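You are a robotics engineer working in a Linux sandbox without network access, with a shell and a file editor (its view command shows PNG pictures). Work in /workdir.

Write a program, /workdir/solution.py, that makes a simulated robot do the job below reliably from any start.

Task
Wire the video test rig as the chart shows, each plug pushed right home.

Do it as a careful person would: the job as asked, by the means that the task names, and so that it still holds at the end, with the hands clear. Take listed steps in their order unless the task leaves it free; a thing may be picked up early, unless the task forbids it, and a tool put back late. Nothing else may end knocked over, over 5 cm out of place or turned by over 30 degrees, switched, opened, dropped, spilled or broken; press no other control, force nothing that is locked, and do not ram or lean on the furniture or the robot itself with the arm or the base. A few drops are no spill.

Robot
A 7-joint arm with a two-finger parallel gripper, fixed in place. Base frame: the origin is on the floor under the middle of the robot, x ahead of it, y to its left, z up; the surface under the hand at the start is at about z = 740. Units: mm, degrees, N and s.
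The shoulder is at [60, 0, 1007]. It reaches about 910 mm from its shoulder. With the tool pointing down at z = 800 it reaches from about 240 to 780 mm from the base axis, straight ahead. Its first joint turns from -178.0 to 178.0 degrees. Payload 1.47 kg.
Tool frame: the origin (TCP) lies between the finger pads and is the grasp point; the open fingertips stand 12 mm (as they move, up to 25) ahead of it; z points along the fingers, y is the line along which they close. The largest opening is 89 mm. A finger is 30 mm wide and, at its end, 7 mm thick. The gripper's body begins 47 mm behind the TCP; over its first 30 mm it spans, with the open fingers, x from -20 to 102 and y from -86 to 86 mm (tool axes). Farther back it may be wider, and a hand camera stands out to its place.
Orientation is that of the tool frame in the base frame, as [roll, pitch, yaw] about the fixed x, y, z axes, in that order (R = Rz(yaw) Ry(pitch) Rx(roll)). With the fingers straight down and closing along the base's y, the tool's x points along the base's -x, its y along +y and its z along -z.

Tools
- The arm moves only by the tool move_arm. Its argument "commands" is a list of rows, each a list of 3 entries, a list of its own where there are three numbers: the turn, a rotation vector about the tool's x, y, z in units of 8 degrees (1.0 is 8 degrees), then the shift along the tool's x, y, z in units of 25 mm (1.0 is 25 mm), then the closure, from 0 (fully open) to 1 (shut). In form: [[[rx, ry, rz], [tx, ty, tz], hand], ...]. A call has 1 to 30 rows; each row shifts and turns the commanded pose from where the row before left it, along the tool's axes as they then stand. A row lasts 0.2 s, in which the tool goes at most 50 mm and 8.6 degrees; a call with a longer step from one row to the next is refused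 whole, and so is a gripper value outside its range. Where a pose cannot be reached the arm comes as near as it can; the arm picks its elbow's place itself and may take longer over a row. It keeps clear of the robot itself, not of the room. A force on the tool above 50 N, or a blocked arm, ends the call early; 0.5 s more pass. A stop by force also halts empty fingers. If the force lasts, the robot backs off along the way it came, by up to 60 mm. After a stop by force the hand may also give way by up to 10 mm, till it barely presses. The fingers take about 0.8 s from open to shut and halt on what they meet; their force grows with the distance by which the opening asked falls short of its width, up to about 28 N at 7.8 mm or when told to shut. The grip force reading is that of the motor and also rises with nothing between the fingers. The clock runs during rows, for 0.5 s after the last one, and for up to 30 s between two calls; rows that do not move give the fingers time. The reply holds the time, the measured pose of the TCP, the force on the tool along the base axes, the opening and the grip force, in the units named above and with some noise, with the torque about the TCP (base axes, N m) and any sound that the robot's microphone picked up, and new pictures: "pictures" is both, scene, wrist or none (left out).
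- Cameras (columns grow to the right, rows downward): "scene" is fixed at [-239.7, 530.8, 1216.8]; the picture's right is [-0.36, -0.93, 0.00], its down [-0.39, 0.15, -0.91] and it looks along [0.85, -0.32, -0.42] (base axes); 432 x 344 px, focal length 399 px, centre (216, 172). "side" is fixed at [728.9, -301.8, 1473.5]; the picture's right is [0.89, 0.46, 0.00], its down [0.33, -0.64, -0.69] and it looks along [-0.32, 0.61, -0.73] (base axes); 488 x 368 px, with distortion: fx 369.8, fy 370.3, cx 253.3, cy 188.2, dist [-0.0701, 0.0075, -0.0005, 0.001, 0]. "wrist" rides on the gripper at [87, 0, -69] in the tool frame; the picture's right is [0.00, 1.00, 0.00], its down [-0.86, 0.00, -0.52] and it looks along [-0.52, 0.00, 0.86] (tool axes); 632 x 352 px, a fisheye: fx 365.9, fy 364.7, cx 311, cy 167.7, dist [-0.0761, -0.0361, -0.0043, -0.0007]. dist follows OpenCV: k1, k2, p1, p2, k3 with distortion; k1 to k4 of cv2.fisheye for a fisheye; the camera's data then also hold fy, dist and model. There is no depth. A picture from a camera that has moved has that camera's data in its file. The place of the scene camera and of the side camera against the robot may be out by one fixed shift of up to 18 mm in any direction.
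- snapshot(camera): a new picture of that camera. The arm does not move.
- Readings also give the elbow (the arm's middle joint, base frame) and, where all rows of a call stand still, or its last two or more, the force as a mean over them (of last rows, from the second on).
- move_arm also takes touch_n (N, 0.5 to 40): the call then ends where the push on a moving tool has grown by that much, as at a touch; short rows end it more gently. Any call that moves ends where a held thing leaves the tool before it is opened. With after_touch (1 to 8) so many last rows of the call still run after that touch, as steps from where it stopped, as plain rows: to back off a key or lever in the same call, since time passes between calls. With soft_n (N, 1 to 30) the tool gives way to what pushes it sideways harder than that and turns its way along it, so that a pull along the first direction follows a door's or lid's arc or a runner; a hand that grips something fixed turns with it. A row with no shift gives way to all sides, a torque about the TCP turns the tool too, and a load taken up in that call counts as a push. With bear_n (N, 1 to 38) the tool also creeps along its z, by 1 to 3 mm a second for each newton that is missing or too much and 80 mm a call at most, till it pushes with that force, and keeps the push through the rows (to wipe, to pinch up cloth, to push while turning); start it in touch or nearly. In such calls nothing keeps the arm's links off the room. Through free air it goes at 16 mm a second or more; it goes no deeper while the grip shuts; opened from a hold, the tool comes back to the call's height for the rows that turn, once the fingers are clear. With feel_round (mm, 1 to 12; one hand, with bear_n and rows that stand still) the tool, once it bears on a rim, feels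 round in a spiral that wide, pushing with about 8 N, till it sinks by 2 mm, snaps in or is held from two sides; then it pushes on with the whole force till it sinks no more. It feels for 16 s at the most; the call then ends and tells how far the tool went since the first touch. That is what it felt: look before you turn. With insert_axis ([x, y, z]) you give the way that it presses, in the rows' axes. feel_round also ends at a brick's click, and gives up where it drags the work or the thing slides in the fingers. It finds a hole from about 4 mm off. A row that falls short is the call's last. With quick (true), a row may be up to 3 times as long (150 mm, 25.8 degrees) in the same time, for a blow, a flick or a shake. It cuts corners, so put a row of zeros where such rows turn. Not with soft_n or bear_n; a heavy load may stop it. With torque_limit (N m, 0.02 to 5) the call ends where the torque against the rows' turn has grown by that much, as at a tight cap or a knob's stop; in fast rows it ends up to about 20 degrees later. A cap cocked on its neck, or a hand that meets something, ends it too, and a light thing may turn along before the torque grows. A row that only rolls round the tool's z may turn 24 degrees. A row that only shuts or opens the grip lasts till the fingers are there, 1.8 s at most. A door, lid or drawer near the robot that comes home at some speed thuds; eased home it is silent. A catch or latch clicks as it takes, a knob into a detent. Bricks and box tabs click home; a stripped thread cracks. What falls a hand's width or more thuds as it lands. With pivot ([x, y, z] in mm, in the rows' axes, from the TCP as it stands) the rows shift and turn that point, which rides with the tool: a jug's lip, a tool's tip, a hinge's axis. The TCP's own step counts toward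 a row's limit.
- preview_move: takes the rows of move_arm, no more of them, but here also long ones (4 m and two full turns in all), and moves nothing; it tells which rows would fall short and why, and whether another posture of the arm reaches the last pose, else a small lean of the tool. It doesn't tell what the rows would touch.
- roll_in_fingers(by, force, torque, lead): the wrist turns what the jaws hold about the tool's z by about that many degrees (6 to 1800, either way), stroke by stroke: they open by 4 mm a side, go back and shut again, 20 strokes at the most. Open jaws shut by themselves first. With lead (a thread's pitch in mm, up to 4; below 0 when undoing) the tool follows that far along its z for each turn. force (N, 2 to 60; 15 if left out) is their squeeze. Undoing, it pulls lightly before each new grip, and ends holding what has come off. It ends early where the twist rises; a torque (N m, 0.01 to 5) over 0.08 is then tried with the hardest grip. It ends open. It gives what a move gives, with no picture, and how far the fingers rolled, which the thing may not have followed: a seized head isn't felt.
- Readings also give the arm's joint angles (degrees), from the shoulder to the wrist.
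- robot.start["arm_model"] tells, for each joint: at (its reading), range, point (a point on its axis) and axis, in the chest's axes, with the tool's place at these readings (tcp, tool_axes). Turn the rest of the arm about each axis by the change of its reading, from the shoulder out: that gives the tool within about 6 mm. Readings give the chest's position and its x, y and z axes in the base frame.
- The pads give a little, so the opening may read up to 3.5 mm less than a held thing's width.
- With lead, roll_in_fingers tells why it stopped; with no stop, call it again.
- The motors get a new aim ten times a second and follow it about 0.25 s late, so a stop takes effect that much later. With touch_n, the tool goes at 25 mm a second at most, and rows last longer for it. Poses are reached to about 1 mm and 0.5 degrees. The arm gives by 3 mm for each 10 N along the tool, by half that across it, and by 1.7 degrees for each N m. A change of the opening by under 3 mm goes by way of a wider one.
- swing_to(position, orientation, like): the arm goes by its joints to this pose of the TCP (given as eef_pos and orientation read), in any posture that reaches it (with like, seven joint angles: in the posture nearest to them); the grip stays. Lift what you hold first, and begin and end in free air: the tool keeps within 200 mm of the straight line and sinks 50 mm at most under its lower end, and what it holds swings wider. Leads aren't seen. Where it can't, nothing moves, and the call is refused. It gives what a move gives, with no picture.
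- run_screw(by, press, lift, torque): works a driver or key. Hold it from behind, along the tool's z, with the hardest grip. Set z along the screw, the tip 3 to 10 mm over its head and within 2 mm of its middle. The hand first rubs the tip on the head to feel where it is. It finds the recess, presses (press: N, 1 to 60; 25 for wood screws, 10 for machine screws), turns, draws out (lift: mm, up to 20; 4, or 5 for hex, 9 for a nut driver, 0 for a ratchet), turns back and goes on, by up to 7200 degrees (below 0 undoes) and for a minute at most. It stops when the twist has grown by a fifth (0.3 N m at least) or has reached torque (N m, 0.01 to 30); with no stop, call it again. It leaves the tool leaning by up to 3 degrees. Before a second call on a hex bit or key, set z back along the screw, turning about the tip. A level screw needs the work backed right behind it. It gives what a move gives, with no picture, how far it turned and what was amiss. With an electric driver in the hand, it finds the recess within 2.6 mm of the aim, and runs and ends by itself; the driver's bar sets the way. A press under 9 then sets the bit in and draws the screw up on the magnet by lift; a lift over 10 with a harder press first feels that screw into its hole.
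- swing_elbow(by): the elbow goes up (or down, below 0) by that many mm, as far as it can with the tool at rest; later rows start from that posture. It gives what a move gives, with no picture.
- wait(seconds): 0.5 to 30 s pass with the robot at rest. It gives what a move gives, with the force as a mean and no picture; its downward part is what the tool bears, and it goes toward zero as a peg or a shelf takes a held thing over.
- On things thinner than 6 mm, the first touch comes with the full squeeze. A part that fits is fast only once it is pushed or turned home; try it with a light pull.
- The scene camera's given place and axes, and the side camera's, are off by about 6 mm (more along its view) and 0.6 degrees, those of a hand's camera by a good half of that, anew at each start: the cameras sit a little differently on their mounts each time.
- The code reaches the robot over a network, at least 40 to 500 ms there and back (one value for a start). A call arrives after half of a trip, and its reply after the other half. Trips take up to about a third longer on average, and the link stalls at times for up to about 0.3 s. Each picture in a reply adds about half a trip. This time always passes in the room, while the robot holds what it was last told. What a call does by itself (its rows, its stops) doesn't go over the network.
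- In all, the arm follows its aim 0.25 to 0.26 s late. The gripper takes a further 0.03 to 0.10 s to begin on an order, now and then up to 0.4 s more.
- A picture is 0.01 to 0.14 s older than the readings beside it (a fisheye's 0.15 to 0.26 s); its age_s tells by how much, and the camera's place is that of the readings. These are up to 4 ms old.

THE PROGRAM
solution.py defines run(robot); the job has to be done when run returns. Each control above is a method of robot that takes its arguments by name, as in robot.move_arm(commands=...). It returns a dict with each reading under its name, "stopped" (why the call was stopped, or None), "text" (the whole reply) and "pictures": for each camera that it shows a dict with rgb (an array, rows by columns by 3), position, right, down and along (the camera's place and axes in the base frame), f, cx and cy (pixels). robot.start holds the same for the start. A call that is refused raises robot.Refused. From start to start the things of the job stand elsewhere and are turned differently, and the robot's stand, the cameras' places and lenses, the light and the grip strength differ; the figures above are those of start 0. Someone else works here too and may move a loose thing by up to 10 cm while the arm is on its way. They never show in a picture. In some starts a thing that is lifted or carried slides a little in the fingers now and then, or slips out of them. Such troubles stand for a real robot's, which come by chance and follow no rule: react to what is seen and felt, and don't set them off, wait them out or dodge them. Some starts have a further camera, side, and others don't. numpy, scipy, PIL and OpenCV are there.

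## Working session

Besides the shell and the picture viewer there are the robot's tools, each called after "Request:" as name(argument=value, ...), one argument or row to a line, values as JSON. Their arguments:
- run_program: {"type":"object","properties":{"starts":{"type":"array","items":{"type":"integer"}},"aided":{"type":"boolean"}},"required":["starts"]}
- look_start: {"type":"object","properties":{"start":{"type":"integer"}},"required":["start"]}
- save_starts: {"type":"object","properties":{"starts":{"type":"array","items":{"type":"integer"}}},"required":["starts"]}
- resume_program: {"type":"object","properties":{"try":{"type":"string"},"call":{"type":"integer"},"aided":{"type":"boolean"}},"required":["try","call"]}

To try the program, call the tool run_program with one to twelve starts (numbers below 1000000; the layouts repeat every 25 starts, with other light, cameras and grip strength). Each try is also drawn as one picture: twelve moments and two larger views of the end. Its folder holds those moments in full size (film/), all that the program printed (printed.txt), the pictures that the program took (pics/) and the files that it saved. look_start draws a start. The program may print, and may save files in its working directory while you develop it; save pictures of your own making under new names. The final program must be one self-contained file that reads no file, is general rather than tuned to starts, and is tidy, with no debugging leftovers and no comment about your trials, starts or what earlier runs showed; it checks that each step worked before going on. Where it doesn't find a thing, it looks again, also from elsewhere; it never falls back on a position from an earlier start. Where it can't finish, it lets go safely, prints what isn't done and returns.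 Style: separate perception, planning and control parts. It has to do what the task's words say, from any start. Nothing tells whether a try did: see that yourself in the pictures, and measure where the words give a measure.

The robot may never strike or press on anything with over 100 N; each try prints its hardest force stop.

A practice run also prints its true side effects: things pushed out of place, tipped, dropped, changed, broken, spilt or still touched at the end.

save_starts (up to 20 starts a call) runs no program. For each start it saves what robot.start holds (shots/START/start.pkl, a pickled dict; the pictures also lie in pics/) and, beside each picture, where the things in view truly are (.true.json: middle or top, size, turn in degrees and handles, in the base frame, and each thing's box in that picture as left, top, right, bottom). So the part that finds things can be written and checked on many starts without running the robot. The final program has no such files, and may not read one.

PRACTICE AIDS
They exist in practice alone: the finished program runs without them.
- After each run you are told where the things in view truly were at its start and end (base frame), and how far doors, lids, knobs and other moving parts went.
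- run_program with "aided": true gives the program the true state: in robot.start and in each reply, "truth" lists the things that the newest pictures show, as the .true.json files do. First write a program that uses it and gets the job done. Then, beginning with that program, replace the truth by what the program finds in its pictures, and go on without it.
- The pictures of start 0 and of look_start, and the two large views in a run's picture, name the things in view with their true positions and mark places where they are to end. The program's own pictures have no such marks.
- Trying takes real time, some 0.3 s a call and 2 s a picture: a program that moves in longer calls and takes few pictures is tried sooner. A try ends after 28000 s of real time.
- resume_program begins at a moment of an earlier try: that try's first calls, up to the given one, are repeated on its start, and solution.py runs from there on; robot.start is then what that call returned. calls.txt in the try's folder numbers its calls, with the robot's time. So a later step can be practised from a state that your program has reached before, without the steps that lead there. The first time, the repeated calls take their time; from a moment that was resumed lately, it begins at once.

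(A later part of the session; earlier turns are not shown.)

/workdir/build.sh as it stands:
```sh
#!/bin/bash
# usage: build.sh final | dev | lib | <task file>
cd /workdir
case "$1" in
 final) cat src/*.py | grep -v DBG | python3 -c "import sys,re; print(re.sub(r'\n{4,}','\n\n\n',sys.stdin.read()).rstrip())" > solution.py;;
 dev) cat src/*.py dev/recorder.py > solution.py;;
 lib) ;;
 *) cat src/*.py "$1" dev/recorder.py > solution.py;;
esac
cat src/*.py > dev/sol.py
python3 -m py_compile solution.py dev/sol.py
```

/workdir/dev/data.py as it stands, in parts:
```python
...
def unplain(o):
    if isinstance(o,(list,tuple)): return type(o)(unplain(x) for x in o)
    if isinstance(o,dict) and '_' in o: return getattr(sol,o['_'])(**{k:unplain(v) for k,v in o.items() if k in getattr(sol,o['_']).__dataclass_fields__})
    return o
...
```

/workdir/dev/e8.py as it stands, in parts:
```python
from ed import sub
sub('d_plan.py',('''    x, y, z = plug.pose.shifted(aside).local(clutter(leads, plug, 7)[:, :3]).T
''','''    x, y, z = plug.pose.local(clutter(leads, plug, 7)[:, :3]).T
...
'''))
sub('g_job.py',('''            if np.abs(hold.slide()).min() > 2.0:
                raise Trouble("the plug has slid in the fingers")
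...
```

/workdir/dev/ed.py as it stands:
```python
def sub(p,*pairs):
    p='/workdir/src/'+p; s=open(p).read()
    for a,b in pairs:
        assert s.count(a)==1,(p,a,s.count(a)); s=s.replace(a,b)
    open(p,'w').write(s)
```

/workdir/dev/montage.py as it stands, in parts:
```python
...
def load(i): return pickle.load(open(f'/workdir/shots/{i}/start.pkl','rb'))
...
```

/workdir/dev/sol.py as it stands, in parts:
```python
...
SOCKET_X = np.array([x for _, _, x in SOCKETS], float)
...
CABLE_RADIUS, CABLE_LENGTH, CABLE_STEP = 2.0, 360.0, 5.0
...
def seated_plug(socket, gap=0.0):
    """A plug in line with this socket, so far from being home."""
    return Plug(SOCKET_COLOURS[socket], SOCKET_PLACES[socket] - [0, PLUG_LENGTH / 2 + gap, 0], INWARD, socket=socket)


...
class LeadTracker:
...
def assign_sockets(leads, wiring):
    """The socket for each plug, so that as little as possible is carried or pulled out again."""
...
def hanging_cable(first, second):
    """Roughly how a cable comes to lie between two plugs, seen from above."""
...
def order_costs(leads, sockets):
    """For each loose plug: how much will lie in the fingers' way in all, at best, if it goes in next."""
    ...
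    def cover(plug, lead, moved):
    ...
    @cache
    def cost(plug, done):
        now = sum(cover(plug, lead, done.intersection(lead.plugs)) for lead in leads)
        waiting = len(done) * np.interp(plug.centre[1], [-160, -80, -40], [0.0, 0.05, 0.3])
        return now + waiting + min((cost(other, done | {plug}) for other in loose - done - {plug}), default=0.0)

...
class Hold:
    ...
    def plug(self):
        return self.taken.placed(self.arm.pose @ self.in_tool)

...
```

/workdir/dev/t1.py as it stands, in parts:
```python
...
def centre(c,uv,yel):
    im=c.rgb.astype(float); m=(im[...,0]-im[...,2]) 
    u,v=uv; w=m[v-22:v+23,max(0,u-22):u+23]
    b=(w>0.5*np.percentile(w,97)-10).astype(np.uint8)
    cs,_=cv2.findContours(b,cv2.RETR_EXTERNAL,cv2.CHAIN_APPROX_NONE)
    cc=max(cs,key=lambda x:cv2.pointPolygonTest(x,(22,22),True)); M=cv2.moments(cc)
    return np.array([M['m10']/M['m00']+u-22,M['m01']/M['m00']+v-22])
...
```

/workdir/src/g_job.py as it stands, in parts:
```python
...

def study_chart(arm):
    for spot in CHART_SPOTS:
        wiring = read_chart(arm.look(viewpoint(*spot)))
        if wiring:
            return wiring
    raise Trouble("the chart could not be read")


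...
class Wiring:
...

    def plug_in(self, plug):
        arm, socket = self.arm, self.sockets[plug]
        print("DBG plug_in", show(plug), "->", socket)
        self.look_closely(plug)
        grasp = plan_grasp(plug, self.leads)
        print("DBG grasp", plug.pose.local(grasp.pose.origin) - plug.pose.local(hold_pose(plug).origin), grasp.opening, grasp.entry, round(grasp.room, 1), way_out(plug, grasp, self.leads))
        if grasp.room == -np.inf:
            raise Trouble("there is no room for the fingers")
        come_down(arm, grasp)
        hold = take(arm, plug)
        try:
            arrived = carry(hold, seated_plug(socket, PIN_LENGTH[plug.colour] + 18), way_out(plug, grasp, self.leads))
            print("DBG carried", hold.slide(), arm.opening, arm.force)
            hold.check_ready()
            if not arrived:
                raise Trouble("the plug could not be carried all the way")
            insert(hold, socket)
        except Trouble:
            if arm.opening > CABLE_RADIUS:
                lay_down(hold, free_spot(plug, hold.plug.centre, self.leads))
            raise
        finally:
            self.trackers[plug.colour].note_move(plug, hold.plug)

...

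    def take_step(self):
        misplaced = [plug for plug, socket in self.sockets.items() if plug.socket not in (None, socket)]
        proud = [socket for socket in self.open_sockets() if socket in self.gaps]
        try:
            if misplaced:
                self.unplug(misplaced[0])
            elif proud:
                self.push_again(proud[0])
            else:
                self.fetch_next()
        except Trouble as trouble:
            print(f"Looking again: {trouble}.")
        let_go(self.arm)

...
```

View /workdir/view/z.png

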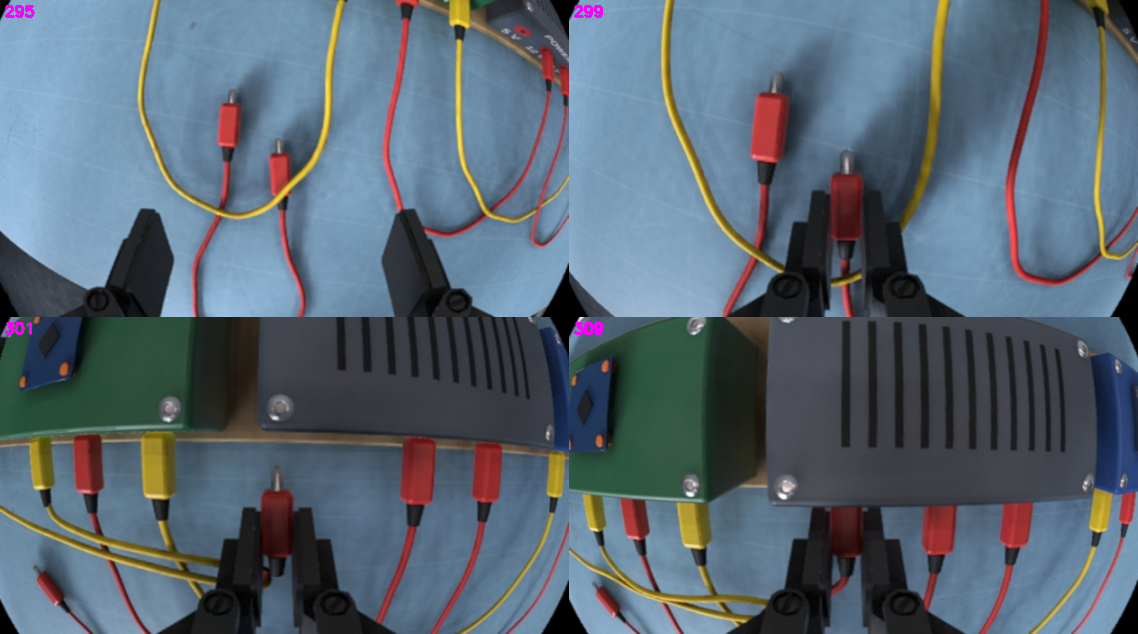

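```bash
cd /workdir/dev && cp -r ../src ../old/src_017 && cp sol.py sol_old.py && cat > e9.py <<'EOF'
from ed import sub
sub('d_plan.py',('''    @cache
    def cost(plug, done):
        now = sum(cover(plug, lead, done.intersection(lead.plugs)) for lead in leads)
''','''    @cache
    def snares(lead, plug):
        """Whether the lead, once both its ends are in, loops round the plug and would go taut on the plug's way."""
        ends = [seated_plug(sockets[end]) for end in lead.plugs]
        inside = cv2.pointPolygonTest(hanging_cable(*ends).astype(np.float32), plug.centre[:2].tolist(), True) > -20
        span = sum(abs(end.centre[0] - SOCKET_X[sockets[plug]]) for end in ends)
        return inside and span > CABLE_LENGTH

    @cache
    def cost(plug, done):
        now = sum(cover(plug, lead, done.intersection(lead.plugs)) for lead in leads)
        now += sum(snares(lead, plug) for lead in leads if (loose - done).isdisjoint(lead.plugs))
'''))
EOF
python3 e9.py; ../build.sh lib; cat > t24.py <<'EOF'
from data import *
import sol_old
from multiprocessing import Pool
W=[(0,2),(1,5),(3,6),(4,8),(7,9)]
def job(d):
    notes=unplain(pickle.load(open(d+'/notes.pkl','rb'))); out=[]
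    for i,n in enumerate([n for n in notes if n[0]=='survey']):
        if None in n[3]: continue
        leads=sum(n[3],[]); S=assign_sockets(leads,W)
        a,b=sol_old.order_costs(leads,S),order_costs(leads,S)
        if not a: continue
        pa,pb=min(a,key=a.get),min(b,key=b.get)
        if pa is not pb and b[pa]-b[pb]>.02: out.append(f'{i}:{S[pa]}->{S[pb]} (old {a[pa]:.2f}/{a[pb]:.2f} new {b[pa]:.2f}/{b[pb]:.2f})')
        elif b[pb]-a[pb]>.9: out.append(f'{i}:snared')
    return d.split('/')[-1],int(d.split('start')[-1])%25,out
if __name__=='__main__':
    for o in sorted(Pool(2).map(job,sorted(glob.glob('/workdir/runs/01[3457]_*'))),key=lambda o:o[1]):
        if o[2]: print(*o)
EOF
python3 t24.py
```

```text
013_start121 21 ['0:2->6 (old 5.31/5.42 new 5.64/5.42)', '1:0->6 (old 4.57/4.71 new 5.57/5.14)', '2:snared', '3:snared', '4:snared', '5:snared', '6:snared', '7:snared', '8:snared']
017_start1021 21 ['0:2->6 (old 5.28/5.39 new 5.61/5.39)', '1:0->6 (old 4.55/4.69 new 5.55/5.13)', '2:snared', '3:snared', '4:snared', '5:snared', '6:snared', '7:snared', '8:snared']
```

```bash
cd /workdir/dev && cat > e10.py <<'EOF'
from ed import sub
sub('g_job.py',
('''def study_chart(arm):
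''','''def study_chart(arm):
    """The pairs of sockets that the chart joins, read from the first place that shows them all."""
'''),
('''    def plug_in(self, plug):
''','''    def plug_in(self, plug):
        """Take a loose plug to its socket and push it home; if that fails, set it down in the open."""
'''),
('''    def take_step(self):
''','''    def take_step(self):
        """Put right what is amiss in the sockets, or else fetch another plug; ends with the hand empty and clear."""
'''))
EOF
python3 e10.py; cd ..; ./build.sh final; awk 'length>120{print FNR": "length}' solution.py; grep -n -i "DBG\|NOTES\|truth\|open(\|pickle\|trial\b.*start\|import " solution.py; grep -n "#" solution.py | grep -v "# ====" | cut -c1-130; md5sum solution.py
```

```text
8:import itertools
9:from collections import Counter
10:from dataclasses import dataclass, replace
11:from functools import cache, cached_property
13:import cv2
14:import numpy as np
15:from scipy import ndimage
16:from scipy.optimize import least_squares
17:from scipy.spatial import cKDTree
18:from scipy.spatial.transform import Rotation
21:# The hardware
29:# The rig's sockets from left to right: name, colour, place along the front.
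66:# Geometry
145:# The rig's frame: the origin is on the bench under the first socket, x runs along the
146:# row of sockets, y into them and z up.  Once the rig is found, all work is done in it.
150:# Boxes (least and greatest corner) round the board, the modules, what sits on them and the antenna.
156:# Perception: pictures
235:# Perception: the rig and the hand camera's seat
388:# Perception: the chart
430:# Perception: plugs and leads
565:        # A plug that is neither on the bench nor level with the sockets is more likely a trick of perspective.
568:        # Two plugs that touch make a single spot.
582:# The part of a plug's body that shows its colour: the lowest strip is lost in shadow.
619:        # Blur and shade make the outline seem a little fatter (x[5]) or longer (x[6]) than it is.
774:# Planning: which plug goes where, and when
815:        # A cable can be pushed aside, but a seated plug cannot.
838:# Planning: where the fingers go
843:# How far ahead of a grasp and to its left the fingers may come down, to sweep cables aside on their way to it.
987:# Control: the arm
1132:# Control: handling plugs
1139:# Where the pin is tried round a socket's middle (to the right, up), in order.
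1241:    # A hole that is felt too high means that the plug droops in the fingers.
1302:# The job
1305:# Places of the hand camera in the rig's frame, each with the tool's azimuth and tilt.
1357:        self.sockets = {}         # by plug: the socket that it belongs in
1358:        self.gaps = {}            # by filled socket: how far its plug stands out
1359:        self.misread = Counter()  # by socket: how far a plug seems to stand out there when it is home
1360:        self.tries = Counter()    # by socket: how often its plug has been reached for on the bench
1361:        self.pushes = Counter()   # by socket: how often its plug has been found standing out
e90e1f616d26ba7ba928aeb9a5f5390e  solution.py
```

Request:
run_program(
  starts=[2021,2000,2001,2002,2003,2006,2008,2009,2015,2017,2019,2020],
  aided=false,
)

```text
start 2021: the program ran to its end; ended at 805 s after 354 calls; force stops 0; side effects: none; picture: runs/018_start2021/film.png
truly, at the start (base frame, mm): yellow video lead middle [306.0, 360.0, 743.0]; yellow video plug middle [347.0, 464.0, 746.0], turned -34.0 degrees; yellow video plug middle [387.0, 437.0, 746.0], turned -34.0 degrees; red power lead middle [356.0, 198.0, 744.0]; red power plug middle [419.0, 302.0, 746.0], turned -39.0 degrees; red power plug middle [427.0, 256.0, 747.0], turned -29.0 degrees; red power lead middle [441.0, 178.0, 743.0]; red power plug middle [521.0, 251.0, 746.0], turned -57.0 degrees; red power plug middle [546.0, 212.0, 746.0], turned -61.0 degrees; yellow video lead middle [588.0, 34.0, 743.0]; yellow video plug middle [641.0, 132.0, 746.0], turned -41.0 degrees; yellow video plug middle [677.0, 100.0, 746.0], turned -41.0 degrees; red power lead middle [713.0, -49.0, 743.0]; red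 power plug middle [727.0, 59.0, 746.0], turned -20.0 degrees; red power plug middle [772.0, 42.0, 746.0], turned -20.0 degrees; wiring chart middle [748.0, 485.0, 873.0], turned -48.0 degrees
truly, at the end (base frame, mm): yellow video lead middle [420.0, 308.0, 760.0]; yellow video plug middle [457.0, 422.0, 780.0], turned -45.0 degrees; yellow video plug middle [534.0, 344.0, 780.0], turned -45.0 degrees; red power lead middle [496.0, 247.0, 763.0]; red power plug middle [483.0, 392.0, 780.0], turned -45.0 degrees; red power plug middle [639.0, 236.0, 780.0], turned -45.0 degrees; red power lead middle [542.0, 189.0, 759.0]; red power plug middle [561.0, 314.0, 780.0], turned -45.0 degrees; red power plug middle [667.0, 208.0, 780.0], turned -45.0 degrees; yellow video lead middle [600.0, 142.0, 764.0]; yellow video plug middle [591.0, 287.0, 780.0], turned -45.0 degrees; yellow video plug middle [747.0, 132.0, 780.0], turned -45.0 degrees; red power lead middle [661.0, 67.0, 761.0]; red power plug middle [696.0, 180.0, 780.0], turned -45.0 degrees; red power plug middle [773.0, 102.0, 780.0], turned -45.0 degrees
The rig is wired as the chart shows, with every plug home.

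start 2000: the program ran to its end; ended at 962 s after 388 calls; force stops 0; side effects: none; picture: runs/018_start2000/film.png
truly, at the start (base frame, mm): yellow video lead middle [251.0, 396.0, 743.0]; yellow video plug middle [303.0, 494.0, 746.0], turned -41.0 degrees; yellow video plug middle [340.0, 463.0, 746.0], turned -41.0 degrees; red power lead middle [364.0, 208.0, 745.0]; red power plug middle [378.0, 314.0, 746.0], turned -17.0 degrees; red power plug middle [423.0, 301.0, 747.0], turned -22.0 degrees; red power lead middle [409.0, 197.0, 743.0]; red power plug middle [469.0, 290.0, 746.0], turned -45.0 degrees; red power plug middle [501.0, 253.0, 746.0], turned -45.0 degrees; yellow video lead middle [565.0, 75.0, 743.0]; yellow video plug middle [584.0, 184.0, 746.0], turned -23.0 degrees; yellow video plug middle [628.0, 166.0, 746.0], turned -23.0 degrees; red power lead middle [604.0, -36.0, 743.0]; red power plug middle [626.0, 71.0, 746.0], turned -24.0 degrees; red power plug middle [670.0, 51.0, 746.0], turned -24.0 degrees
truly, at the end (base frame, mm): yellow video lead middle [350.0, 378.0, 760.0]; yellow video plug middle [386.0, 492.0, 780.0], turned -45.0 degrees; yellow video plug middle [464.0, 415.0, 780.0], turned -45.0 degrees; red power lead middle [423.0, 319.0, 764.0]; red power plug middle [413.0, 462.0, 780.0], turned -45.0 degrees; red power plug middle [568.0, 307.0, 780.0], turned -46.0 degrees; red power lead middle [472.0, 259.0, 760.0]; red power plug middle [490.0, 384.0, 780.0], turned -44.0 degrees; red power plug middle [596.0, 279.0, 780.0], turned -45.0 degrees; yellow video lead middle [530.0, 212.0, 764.0]; yellow video plug middle [520.0, 358.0, 780.0], turned -45.0 degrees; yellow video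 plug middle [676.0, 202.0, 780.0], turned -45.0 degrees; red power lead middle [589.0, 139.0, 761.0]; red power plug middle [625.0, 250.0, 780.0], turned -45.0 degrees; red power plug middle [703.0, 172.0, 780.0], turned -45.0 degrees
The rig is wired as the chart shows, with every plug home.

start 2001: the program ran to its end; ended at 798 s after 360 calls; force stops 0; side effects: none; picture: runs/018_start2001/film.png
truly, at the start (base frame, mm): yellow video lead middle [243.0, 384.0, 743.0]; yellow video plug middle [286.0, 486.0, 746.0], turned -35.0 degrees; yellow video plug middle [325.0, 459.0, 746.0], turned -35.0 degrees; red power lead middle [336.0, 379.0, 744.0]; red power plug middle [399.0, 483.0, 746.0], turned -37.0 degrees; red power plug middle [425.0, 426.0, 746.0], turned -47.0 degrees; red power lead middle [421.0, 315.0, 743.0]; red power plug middle [518.0, 363.0, 746.0], turned -75.0 degrees; red power plug middle [531.0, 317.0, 746.0], turned -76.0 degrees; yellow video lead middle [542.0, 129.0, 743.0]; yellow video plug middle [579.0, 238.0, 746.0], turned -30.0 degrees; yellow video plug middle [615.0, 207.0, 746.0], turned -30.0 degrees; red power lead middle [613.0, 82.0, 744.0]; red power plug middle [663.0, 173.0, 746.0], turned -45.0 degrees; red power plug middle [706.0, 148.0, 746.0], turned -43.0 degrees
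truly, at the end (base frame, mm): yellow video lead middle [351.0, 448.0, 761.0]; yellow video plug middle [386.0, 563.0, 780.0], turned -45.0 degrees; yellow video plug middle [464.0, 485.0, 780.0], turned -45.0 degrees; red power lead middle [424.0, 389.0, 763.0]; red power plug middle [413.0, 533.0, 780.0], turned -45.0 degrees; red power plug middle [568.0, 378.0, 780.0], turned -45.0 degrees; red power lead middle [471.0, 331.0, 759.0]; red power plug middle [490.0, 455.0, 780.0], turned -45.0 degrees; red power plug middle [596.0, 349.0, 780.0], turned -45.0 degrees; yellow video lead middle [529.0, 284.0, 764.0]; yellow video plug middle [520.0, 429.0, 780.0], turned -45.0 degrees; yellow video plug middle [676.0, 273.0, 780.0], turned -45.0 degrees; red power lead middle [589.0, 210.0, 761.0]; red power plug middle [625.0, 321.0, 780.0], turned -45.0 degrees; red power plug middle [703.0, 243.0, 780.0], turned -45.0 degrees
The rig is wired as the chart shows, with every plug home.

start 2002: the program ran to its end; ended at 936 s after 379 calls; force stops 0; side effects: none; picture: runs/018_start2002/film.png
truly, at the start (base frame, mm): yellow video lead middle [209.0, 437.0, 743.0]; yellow video plug middle [300.0, 501.0, 746.0], turned -67.0 degrees; yellow video plug middle [319.0, 457.0, 746.0], turned -68.0 degrees; red power lead middle [308.0, 394.0, 743.0]; red power plug middle [405.0, 446.0, 746.0], turned -74.0 degrees; red power plug middle [415.0, 399.0, 746.0], turned -76.0 degrees; red power lead middle [372.0, 309.0, 743.0]; red power plug middle [472.0, 364.0, 746.0], turned -66.0 degrees; red power plug middle [474.0, 321.0, 746.0], turned -76.0 degrees; yellow video lead middle [456.0, 266.0, 743.0]; yellow video plug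 middle [556.0, 321.0, 746.0], turned -80.0 degrees; yellow video plug middle [564.0, 274.0, 746.0], turned -80.0 degrees; red power lead middle [696.0, 69.0, 743.0]; red power plug middle [694.0, 178.0, 746.0], turned -12.0 degrees; red power plug middle [741.0, 168.0, 746.0], turned -12.0 degrees
truly, at the end (base frame, mm): yellow video lead middle [350.0, 448.0, 761.0]; yellow video plug middle [386.0, 563.0, 780.0], turned -45.0 degrees; yellow video plug middle [464.0, 485.0, 780.0], turned -45.0 degrees; red power lead middle [424.0, 389.0, 764.0]; red power plug middle [413.0, 533.0, 780.0], turned -45.0 degrees; red power plug middle [568.0, 378.0, 780.0], turned -45.0 degrees; red power lead middle [470.0, 333.0, 759.0]; red power plug middle [490.0, 455.0, 780.0], turned -45.0 degrees; red power plug middle [596.0, 349.0, 780.0], turned -45.0 degrees; yellow video lead middle [530.0, 283.0, 762.0]; yellow video plug middle [520.0, 429.0, 780.0], turned -45.0 degrees; yellow video plug middle [676.0, 273.0, 780.0], turned -45.0 degrees; red power lead middle [591.0, 207.0, 760.0]; red power plug middle [625.0, 321.0, 780.0], turned -45.0 degrees; red power plug middle [703.0, 243.0, 780.0], turned -44.0 degrees
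The rig is wired as the chart shows, with every plug home.

start 2003: the program ran to its end; ended at 778 s after 371 calls; force stops 0; side effects: none; picture: runs/018_start2003/film.png
truly, at the start (base frame, mm): yellow video lead middle [148.0, 372.0, 743.0]; yellow video plug middle [233.0, 444.0, 746.0], turned -63.0 degrees; yellow video plug middle [256.0, 401.0, 746.0], turned -63.0 degrees; red power lead middle [260.0, 314.0, 743.0]; red power plug middle [352.0, 373.0, 746.0], turned -70.0 degrees; red power plug middle [368.0, 328.0, 746.0], turned -70.0 degrees; red power lead middle [402.0, 237.0, 743.0]; red power plug middle [476.0, 317.0, 746.0], turned -56.0 degrees; red power plug middle [503.0, 278.0, 746.0], turned -56.0 degrees; yellow video lead middle [403.0, 139.0, 743.0]; yellow video plug middle [495.0, 203.0, 746.0], turned -68.0 degrees; yellow video plug middle [512.0, 158.0, 746.0], turned -68.0 degrees; red power lead middle [566.0, 77.0, 743.0]; red power plug middle [617.0, 173.0, 746.0], turned -41.0 degrees; red power plug middle [653.0, 142.0, 746.0], turned -41.0 degrees; wiring chart middle [621.0, 631.0, 873.0], turned -44.0 degrees
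truly, at the end (base frame, mm): yellow video lead middle [315.0, 413.0, 760.0]; yellow video plug middle [350.0, 528.0, 780.0], turned -45.0 degrees; yellow video plug middle [428.0, 450.0, 780.0], turned -45.0 degrees; red power lead middle [389.0, 354.0, 764.0]; red power plug middle [377.0, 498.0, 780.0], turned -45.0 degrees; red power plug middle [533.0, 342.0, 780.0], turned -45.0 degrees; red power lead middle [436.0, 296.0, 759.0]; red power plug middle [455.0, 420.0, 780.0], turned -45.0 degrees; red power plug middle [561.0, 314.0, 780.0], turned -45.0 degrees; yellow video lead middle [494.0, 248.0, 762.0]; yellow video plug middle [485.0, 393.0, 780.0], turned -45.0 degrees; yellow video plug middle [641.0, 238.0, 780.0], turned -45.0 degrees; red power lead middle [554.0, 174.0, 761.0]; red power plug middle [589.0, 286.0, 780.0], turned -45.0 degrees; red power plug middle [667.0, 208.0, 780.0], turned -45.0 degrees
The rig is wired as the chart shows, with every plug home.

start 2006: the program ran to its end; ended at 873 s after 371 calls; force stops 0; side effects: none; picture: runs/018_start2006/film.png
truly, at the start (base frame, mm): yellow video lead middle [287.0, 317.0, 743.0]; yellow video plug middle [331.0, 420.0, 746.0], turned -36.0 degrees; yellow video plug middle [370.0, 391.0, 746.0], turned -36.0 degrees; red power lead middle [360.0, 249.0, 743.0]; red power plug middle [406.0, 348.0, 746.0], turned -38.0 degrees; red power plug middle [444.0, 319.0, 746.0], turned -38.0 degrees; red power lead middle [428.0, 134.0, 743.0]; red power plug middle [450.0, 240.0, 746.0], turned -24.0 degrees; red power plug middle [493.0, 221.0, 746.0], turned -24.0 degrees; yellow video lead middle [564.0, 89.0, 743.0]; yellow video plug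 middle [614.0, 188.0, 746.0], turned -39.0 degrees; yellow video plug middle [651.0, 158.0, 746.0], turned -39.0 degrees; red power lead middle [665.0, -52.0, 743.0]; red power plug middle [683.0, 56.0, 746.0], turned -22.0 degrees; red power plug middle [727.0, 38.0, 746.0], turned -22.0 degrees
truly, at the end (base frame, mm): yellow video lead middle [386.0, 342.0, 760.0]; yellow video plug middle [421.0, 457.0, 780.0], turned -45.0 degrees; yellow video plug middle [499.0, 379.0, 780.0], turned -45.0 degrees; red power lead middle [460.0, 282.0, 763.0]; red power plug middle [448.0, 427.0, 780.0], turned -45.0 degrees; red power plug middle [604.0, 271.0, 780.0], turned -45.0 degrees; red power lead middle [510.0, 222.0, 759.0]; red power plug middle [526.0, 349.0, 780.0], turned -45.0 degrees; red power plug middle [632.0, 243.0, 780.0], turned -44.0 degrees; yellow video lead middle [564.0, 178.0, 763.0]; yellow video plug middle [556.0, 322.0, 780.0], turned -45.0 degrees; yellow video plug middle [711.0, 167.0, 780.0], turned -45.0 degrees; red power lead middle [625.0, 103.0, 761.0]; red power plug middle [660.0, 215.0, 780.0], turned -45.0 degrees; red power plug middle [738.0, 137.0, 780.0], turned -45.0 degrees
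Looking again: there is no room for the fingers.
The rig is wired as the chart shows, with every plug home.

start 2008: the program ran to its end; ended at 763 s after 373 calls; force stops 0; side effects: none; picture: runs/018_start2008/film.png
truly, at the start (base frame, mm): yellow video lead middle [205.0, 401.0, 743.0]; yellow video plug middle [301.0, 457.0, 746.0], turned -72.0 degrees; yellow video plug middle [316.0, 412.0, 746.0], turned -72.0 degrees; red power lead middle [329.0, 265.0, 743.0]; red power plug middle [417.0, 329.0, 746.0], turned -67.0 degrees; red power plug middle [436.0, 285.0, 746.0], turned -67.0 degrees; red power lead middle [490.0, 142.0, 743.0]; red power plug middle [505.0, 245.0, 746.0], turned -11.0 degrees; red power plug middle [552.0, 236.0, 746.0], turned -11.0 degrees; yellow video lead middle [517.0, 46.0, 743.0]; yellow video plug middle [549.0, 152.0, 746.0], turned -29.0 degrees; yellow video plug middle [591.0, 129.0, 746.0], turned -29.0 degrees; red power lead middle [609.0, 55.0, 743.0]; red power plug middle [681.0, 142.0, 746.0], turned -76.0 degrees; red power plug middle [692.0, 95.0, 746.0], turned -76.0 degrees
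truly, at the end (base frame, mm): yellow video lead middle [386.0, 342.0, 761.0]; yellow video plug middle [421.0, 457.0, 780.0], turned -45.0 degrees; yellow video plug middle [499.0, 379.0, 780.0], turned -45.0 degrees; red power lead middle [459.0, 283.0, 763.0]; red power plug middle [448.0, 427.0, 780.0], turned -45.0 degrees; red power plug middle [604.0, 272.0, 780.0], turned -45.0 degrees; red power lead middle [500.0, 232.0, 759.0]; red power plug middle [526.0, 349.0, 780.0], turned -45.0 degrees; red power plug middle [632.0, 243.0, 780.0], turned -45.0 degrees; yellow video lead middle [566.0, 176.0, 765.0]; yellow video plug middle [556.0, 322.0, 780.0], turned -45.0 degrees; yellow video plug middle [711.0, 167.0, 780.0], turned -45.0 degrees; red power lead middle [652.0, 87.0, 760.0]; red power plug middle [660.0, 215.0, 780.0], turned -45.0 degrees; red power plug middle [738.0, 137.0, 780.0], turned -44.0 degrees
The rig is wired as the chart shows, with every plug home.

start 2009: the program ran to its end; ended at 777 s after 363 calls; force stops 0; side effects: none; picture: runs/018_start2009/film.png
truly, at the start (base frame, mm): yellow video lead middle [317.0, 312.0, 743.0]; yellow video plug middle [344.0, 420.0, 746.0], turned -26.0 degrees; yellow video plug middle [387.0, 398.0, 746.0], turned -26.0 degrees; red power lead middle [458.0, 276.0, 746.0]; red power plug middle [492.0, 380.0, 746.0], turned -29.0 degrees; red power plug middle [534.0, 356.0, 746.0], turned -29.0 degrees; red power lead middle [426.0, 213.0, 743.0]; red power plug middle [514.0, 276.0, 746.0], turned -67.0 degrees; red power plug middle [533.0, 232.0, 746.0], turned -67.0 degrees; yellow video lead middle [598.0, 90.0, 744.0]; yellow video plug middle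 [590.0, 201.0, 746.0], turned -7.0 degrees; yellow video plug middle [637.0, 194.0, 747.0], turned -10.0 degrees; red power lead middle [655.0, 59.0, 744.0]; red power plug middle [734.0, 132.0, 746.0], turned -59.0 degrees; red power plug middle [761.0, 92.0, 746.0], turned -59.0 degrees; wiring chart middle [702.0, 563.0, 873.0], turned -42.0 degrees
truly, at the end (base frame, mm): yellow video lead middle [421.0, 377.0, 760.0]; yellow video plug middle [457.0, 492.0, 780.0], turned -45.0 degrees; yellow video plug middle [534.0, 415.0, 780.0], turned -45.0 degrees; red power lead middle [492.0, 321.0, 761.0]; red power plug middle [483.0, 462.0, 780.0], turned -45.0 degrees; red power plug middle [639.0, 307.0, 780.0], turned -46.0 degrees; red power lead middle [543.0, 259.0, 760.0]; red power plug middle [561.0, 385.0, 780.0], turned -45.0 degrees; red power plug middle [667.0, 279.0, 780.0], turned -45.0 degrees; yellow video lead middle [606.0, 211.0, 767.0]; yellow video plug middle [591.0, 358.0, 780.0], turned 81.0 degrees; yellow video plug middle [746.0, 203.0, 780.0], turned -46.0 degrees; red power lead middle [654.0, 151.0, 766.0]; red power plug middle [696.0, 250.0, 780.0], turned -45.0 degrees; red power plug middle [773.0, 173.0, 780.0], turned -45.0 degrees
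The rig is wired as the chart shows, with every plug home.

start 2015: the program ran to its end; ended at 1006 s after 392 calls; force stops 0; side effects: none; picture: runs/018_start2015/film.png
truly, at the start (base frame, mm): yellow video lead middle [214.0, 381.0, 743.0]; yellow video plug middle [262.0, 489.0, 746.0], turned -29.0 degrees; yellow video plug middle [285.0, 453.0, 747.0], turned -31.0 degrees; red power lead middle [311.0, 360.0, 743.0]; red power plug middle [404.0, 416.0, 746.0], turned -71.0 degrees; red power plug middle [420.0, 371.0, 746.0], turned -72.0 degrees; red power lead middle [433.0, 299.0, 743.0]; red power plug middle [525.0, 358.0, 746.0], turned -70.0 degrees; red power plug middle [541.0, 313.0, 746.0], turned -70.0 degrees; yellow video lead middle [517.0, 122.0, 743.0]; yellow video plug middle [545.0, 229.0, 746.0], turned -27.0 degrees; yellow video plug middle [587.0, 208.0, 746.0], turned -27.0 degrees; red power lead middle [574.0, 45.0, 743.0]; red power plug middle [605.0, 149.0, 746.0], turned -29.0 degrees; red power plug middle [647.0, 126.0, 746.0], turned -29.0 degrees
truly, at the end (base frame, mm): yellow video lead middle [350.0, 449.0, 760.0]; yellow video plug middle [386.0, 563.0, 780.0], turned -45.0 degrees; yellow video plug middle [464.0, 485.0, 780.0], turned -45.0 degrees; red power lead middle [425.0, 390.0, 760.0]; red power plug middle [413.0, 533.0, 780.0], turned -45.0 degrees; red power plug middle [568.0, 378.0, 780.0], turned -45.0 degrees; red power lead middle [471.0, 331.0, 759.0]; red power plug middle [490.0, 455.0, 780.0], turned -45.0 degrees; red power plug middle [596.0, 349.0, 780.0], turned -45.0 degrees; yellow video lead middle [530.0, 284.0, 763.0]; yellow video plug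 middle [520.0, 429.0, 780.0], turned -45.0 degrees; yellow video plug middle [676.0, 273.0, 780.0], turned -45.0 degrees; red power lead middle [590.0, 209.0, 761.0]; red power plug middle [625.0, 321.0, 780.0], turned -45.0 degrees; red power plug middle [703.0, 243.0, 780.0], turned -45.0 degrees
The rig is wired as the chart shows, with every plug home.

start 2017: the program ran to its end; ended at 836 s after 370 calls; force stops 0; side effects: none; picture: runs/018_start2017/film.png
truly, at the start (base frame, mm): yellow video lead middle [340.0, 335.0, 745.0]; yellow video plug middle [334.0, 446.0, 746.0], turned -7.0 degrees; yellow video plug middle [380.0, 440.0, 746.0], turned -11.0 degrees; red power lead middle [345.0, 321.0, 744.0]; red power plug middle [421.0, 395.0, 747.0], turned -60.0 degrees; red power plug middle [452.0, 356.0, 747.0], turned -62.0 degrees; red power lead middle [417.0, 163.0, 743.0]; red power plug middle [457.0, 265.0, 746.0], turned -34.0 degrees; red power plug middle [496.0, 238.0, 746.0], turned -34.0 degrees; yellow video lead middle [517.0, 80.0, 743.0]; yellow video plug middle [560.0, 186.0, 746.0], turned -33.0 degrees; yellow video plug middle [595.0, 154.0, 746.0], turned -33.0 degrees; red power lead middle [595.0, 24.0, 743.0]; red power plug middle [610.0, 116.0, 746.0], turned -31.0 degrees; red power plug middle [682.0, 116.0, 746.0], turned -40.0 degrees
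truly, at the end (base frame, mm): yellow video lead middle [351.0, 377.0, 760.0]; yellow video plug middle [386.0, 492.0, 780.0], turned -45.0 degrees; yellow video plug middle [464.0, 415.0, 780.0], turned -45.0 degrees; red power lead middle [425.0, 317.0, 764.0]; red power plug middle [413.0, 462.0, 780.0], turned -44.0 degrees; red power plug middle [568.0, 307.0, 780.0], turned -45.0 degrees; red power lead middle [472.0, 260.0, 760.0]; red power plug middle [490.0, 385.0, 780.0], turned -45.0 degrees; red power plug middle [596.0, 279.0, 780.0], turned -45.0 degrees; yellow video lead middle [530.0, 213.0, 764.0]; yellow video plug middle [520.0, 358.0, 780.0], turned -45.0 degrees; yellow video plug middle [676.0, 203.0, 780.0], turned -45.0 degrees; red power lead middle [590.0, 138.0, 761.0]; red power plug middle [625.0, 250.0, 780.0], turned -45.0 degrees; red power plug middle [703.0, 173.0, 780.0], turned -45.0 degrees
The rig is wired as the chart shows, with every plug home.

start 2019: the program ran to its end; ended at 1006 s after 439 calls; force stops 0; side effects: none; picture: runs/018_start2019/film.png
truly, at the start (base frame, mm): yellow video lead middle [317.0, 265.0, 743.0]; yellow video plug middle [377.0, 360.0, 746.0], turned -44.0 degrees; yellow video plug middle [411.0, 325.0, 747.0], turned -46.0 degrees; red power lead middle [375.0, 238.0, 744.0]; red power plug middle [469.0, 292.0, 746.0], turned -72.0 degrees; red power plug middle [485.0, 247.0, 746.0], turned -73.0 degrees; red power lead middle [439.0, 119.0, 743.0]; red power plug middle [506.0, 205.0, 746.0], turned -51.0 degrees; red power plug middle [536.0, 168.0, 746.0], turned -51.0 degrees; yellow video lead middle [555.0, -14.0, 744.0]; yellow video plug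 middle [565.0, 98.0, 746.0], turned -20.0 degrees; yellow video plug middle [611.0, 80.0, 747.0], turned -18.0 degrees; red power lead middle [607.0, -31.0, 744.0]; red power plug middle [699.0, 32.0, 746.0], turned -70.0 degrees; red power plug middle [713.0, -14.0, 746.0], turned -67.0 degrees
truly, at the end (base frame, mm): yellow video lead middle [421.0, 307.0, 760.0]; yellow video plug middle [457.0, 422.0, 780.0], turned -45.0 degrees; yellow video plug middle [534.0, 344.0, 780.0], turned -45.0 degrees; red power lead middle [490.0, 252.0, 763.0]; red power plug middle [484.0, 391.0, 780.0], turned -43.0 degrees; red power plug middle [639.0, 236.0, 780.0], turned -46.0 degrees; red power lead middle [547.0, 184.0, 760.0]; red power plug middle [561.0, 314.0, 779.0], turned -45.0 degrees; red power plug middle [667.0, 208.0, 780.0], turned -45.0 degrees; yellow video lead middle [605.0, 158.0, 769.0]; yellow video plug middle [591.0, 287.0, 780.0], turned -45.0 degrees; yellow video plug middle [746.0, 132.0, 780.0], turned -45.0 degrees; red power lead middle [650.0, 81.0, 769.0]; red power plug middle [695.0, 180.0, 780.0], turned -45.0 degrees; red power plug middle [773.0, 102.0, 780.0], turned -45.0 degrees
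Looking again: the fingers stopped 5 mm short of their place.
The rig is wired as the chart shows, with every plug home.

start 2020: the program ran to its end; ended at 789 s after 362 calls; force stops 0; side effects: none; picture: runs/018_start2020/film.png
truly, at the start (base frame, mm): yellow video lead middle [213.0, 371.0, 743.0]; yellow video plug middle [298.0, 443.0, 746.0], turned -62.0 degrees; yellow video plug middle [321.0, 401.0, 746.0], turned -62.0 degrees; red power lead middle [375.0, 227.0, 743.0]; red power plug middle [413.0, 328.0, 746.0], turned -31.0 degrees; red power plug middle [454.0, 304.0, 746.0], turned -33.0 degrees; red power lead middle [452.0, 205.0, 744.0]; red power plug middle [539.0, 268.0, 746.0], turned -67.0 degrees; red power plug middle [560.0, 224.0, 746.0], turned -67.0 degrees; yellow video lead middle [533.0, 58.0, 743.0]; yellow video plug middle [614.0, 135.0, 746.0], turned -59.0 degrees; yellow video plug middle [639.0, 94.0, 746.0], turned -59.0 degrees; red power lead middle [620.0, -40.0, 743.0]; red power plug middle [664.0, 60.0, 746.0], turned -37.0 degrees; red power plug middle [703.0, 31.0, 746.0], turned -37.0 degrees
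truly, at the end (base frame, mm): yellow video lead middle [386.0, 342.0, 761.0]; yellow video plug middle [421.0, 457.0, 780.0], turned -45.0 degrees; yellow video plug middle [499.0, 379.0, 780.0], turned -45.0 degrees; red power lead middle [460.0, 282.0, 762.0]; red power plug middle [448.0, 427.0, 780.0], turned -44.0 degrees; red power plug middle [604.0, 271.0, 780.0], turned -44.0 degrees; red power lead middle [507.0, 224.0, 759.0]; red power plug middle [526.0, 349.0, 780.0], turned -45.0 degrees; red power plug middle [632.0, 243.0, 780.0], turned -45.0 degrees; yellow video lead middle [565.0, 178.0, 764.0]; yellow video plug middle [556.0, 323.0, 780.0], turned -45.0 degrees; yellow video plug middle [711.0, 167.0, 780.0], turned -45.0 degrees; red power lead middle [625.0, 103.0, 761.0]; red power plug middle [660.0, 215.0, 780.0], turned -45.0 degrees; red power plug middle [738.0, 137.0, 781.0], turned -45.0 degrees
The rig is wired as the chart shows, with every plug home.
```

```bash
cd /workdir && md5sum solution.py && wc -l solution.py && ls runs | tail -15 && ls runs/018_start2009 && cat runs/018_start2009/printed.txt | tail -30
```

```text
e90e1f616d26ba7ba928aeb9a5f5390e  solution.py
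1503 solution.py
017_start1018
017_start1021
017_start1023
018_start2000
018_start2001
018_start2002
018_start2003
018_start2006
018_start2008
018_start2009
018_start2015
018_start2017
018_start2019
018_start2020
018_start2021
calls.txt
film
film.png
pics
printed.txt
solution.py
The rig is wired as the chart shows, with every plug home.
```

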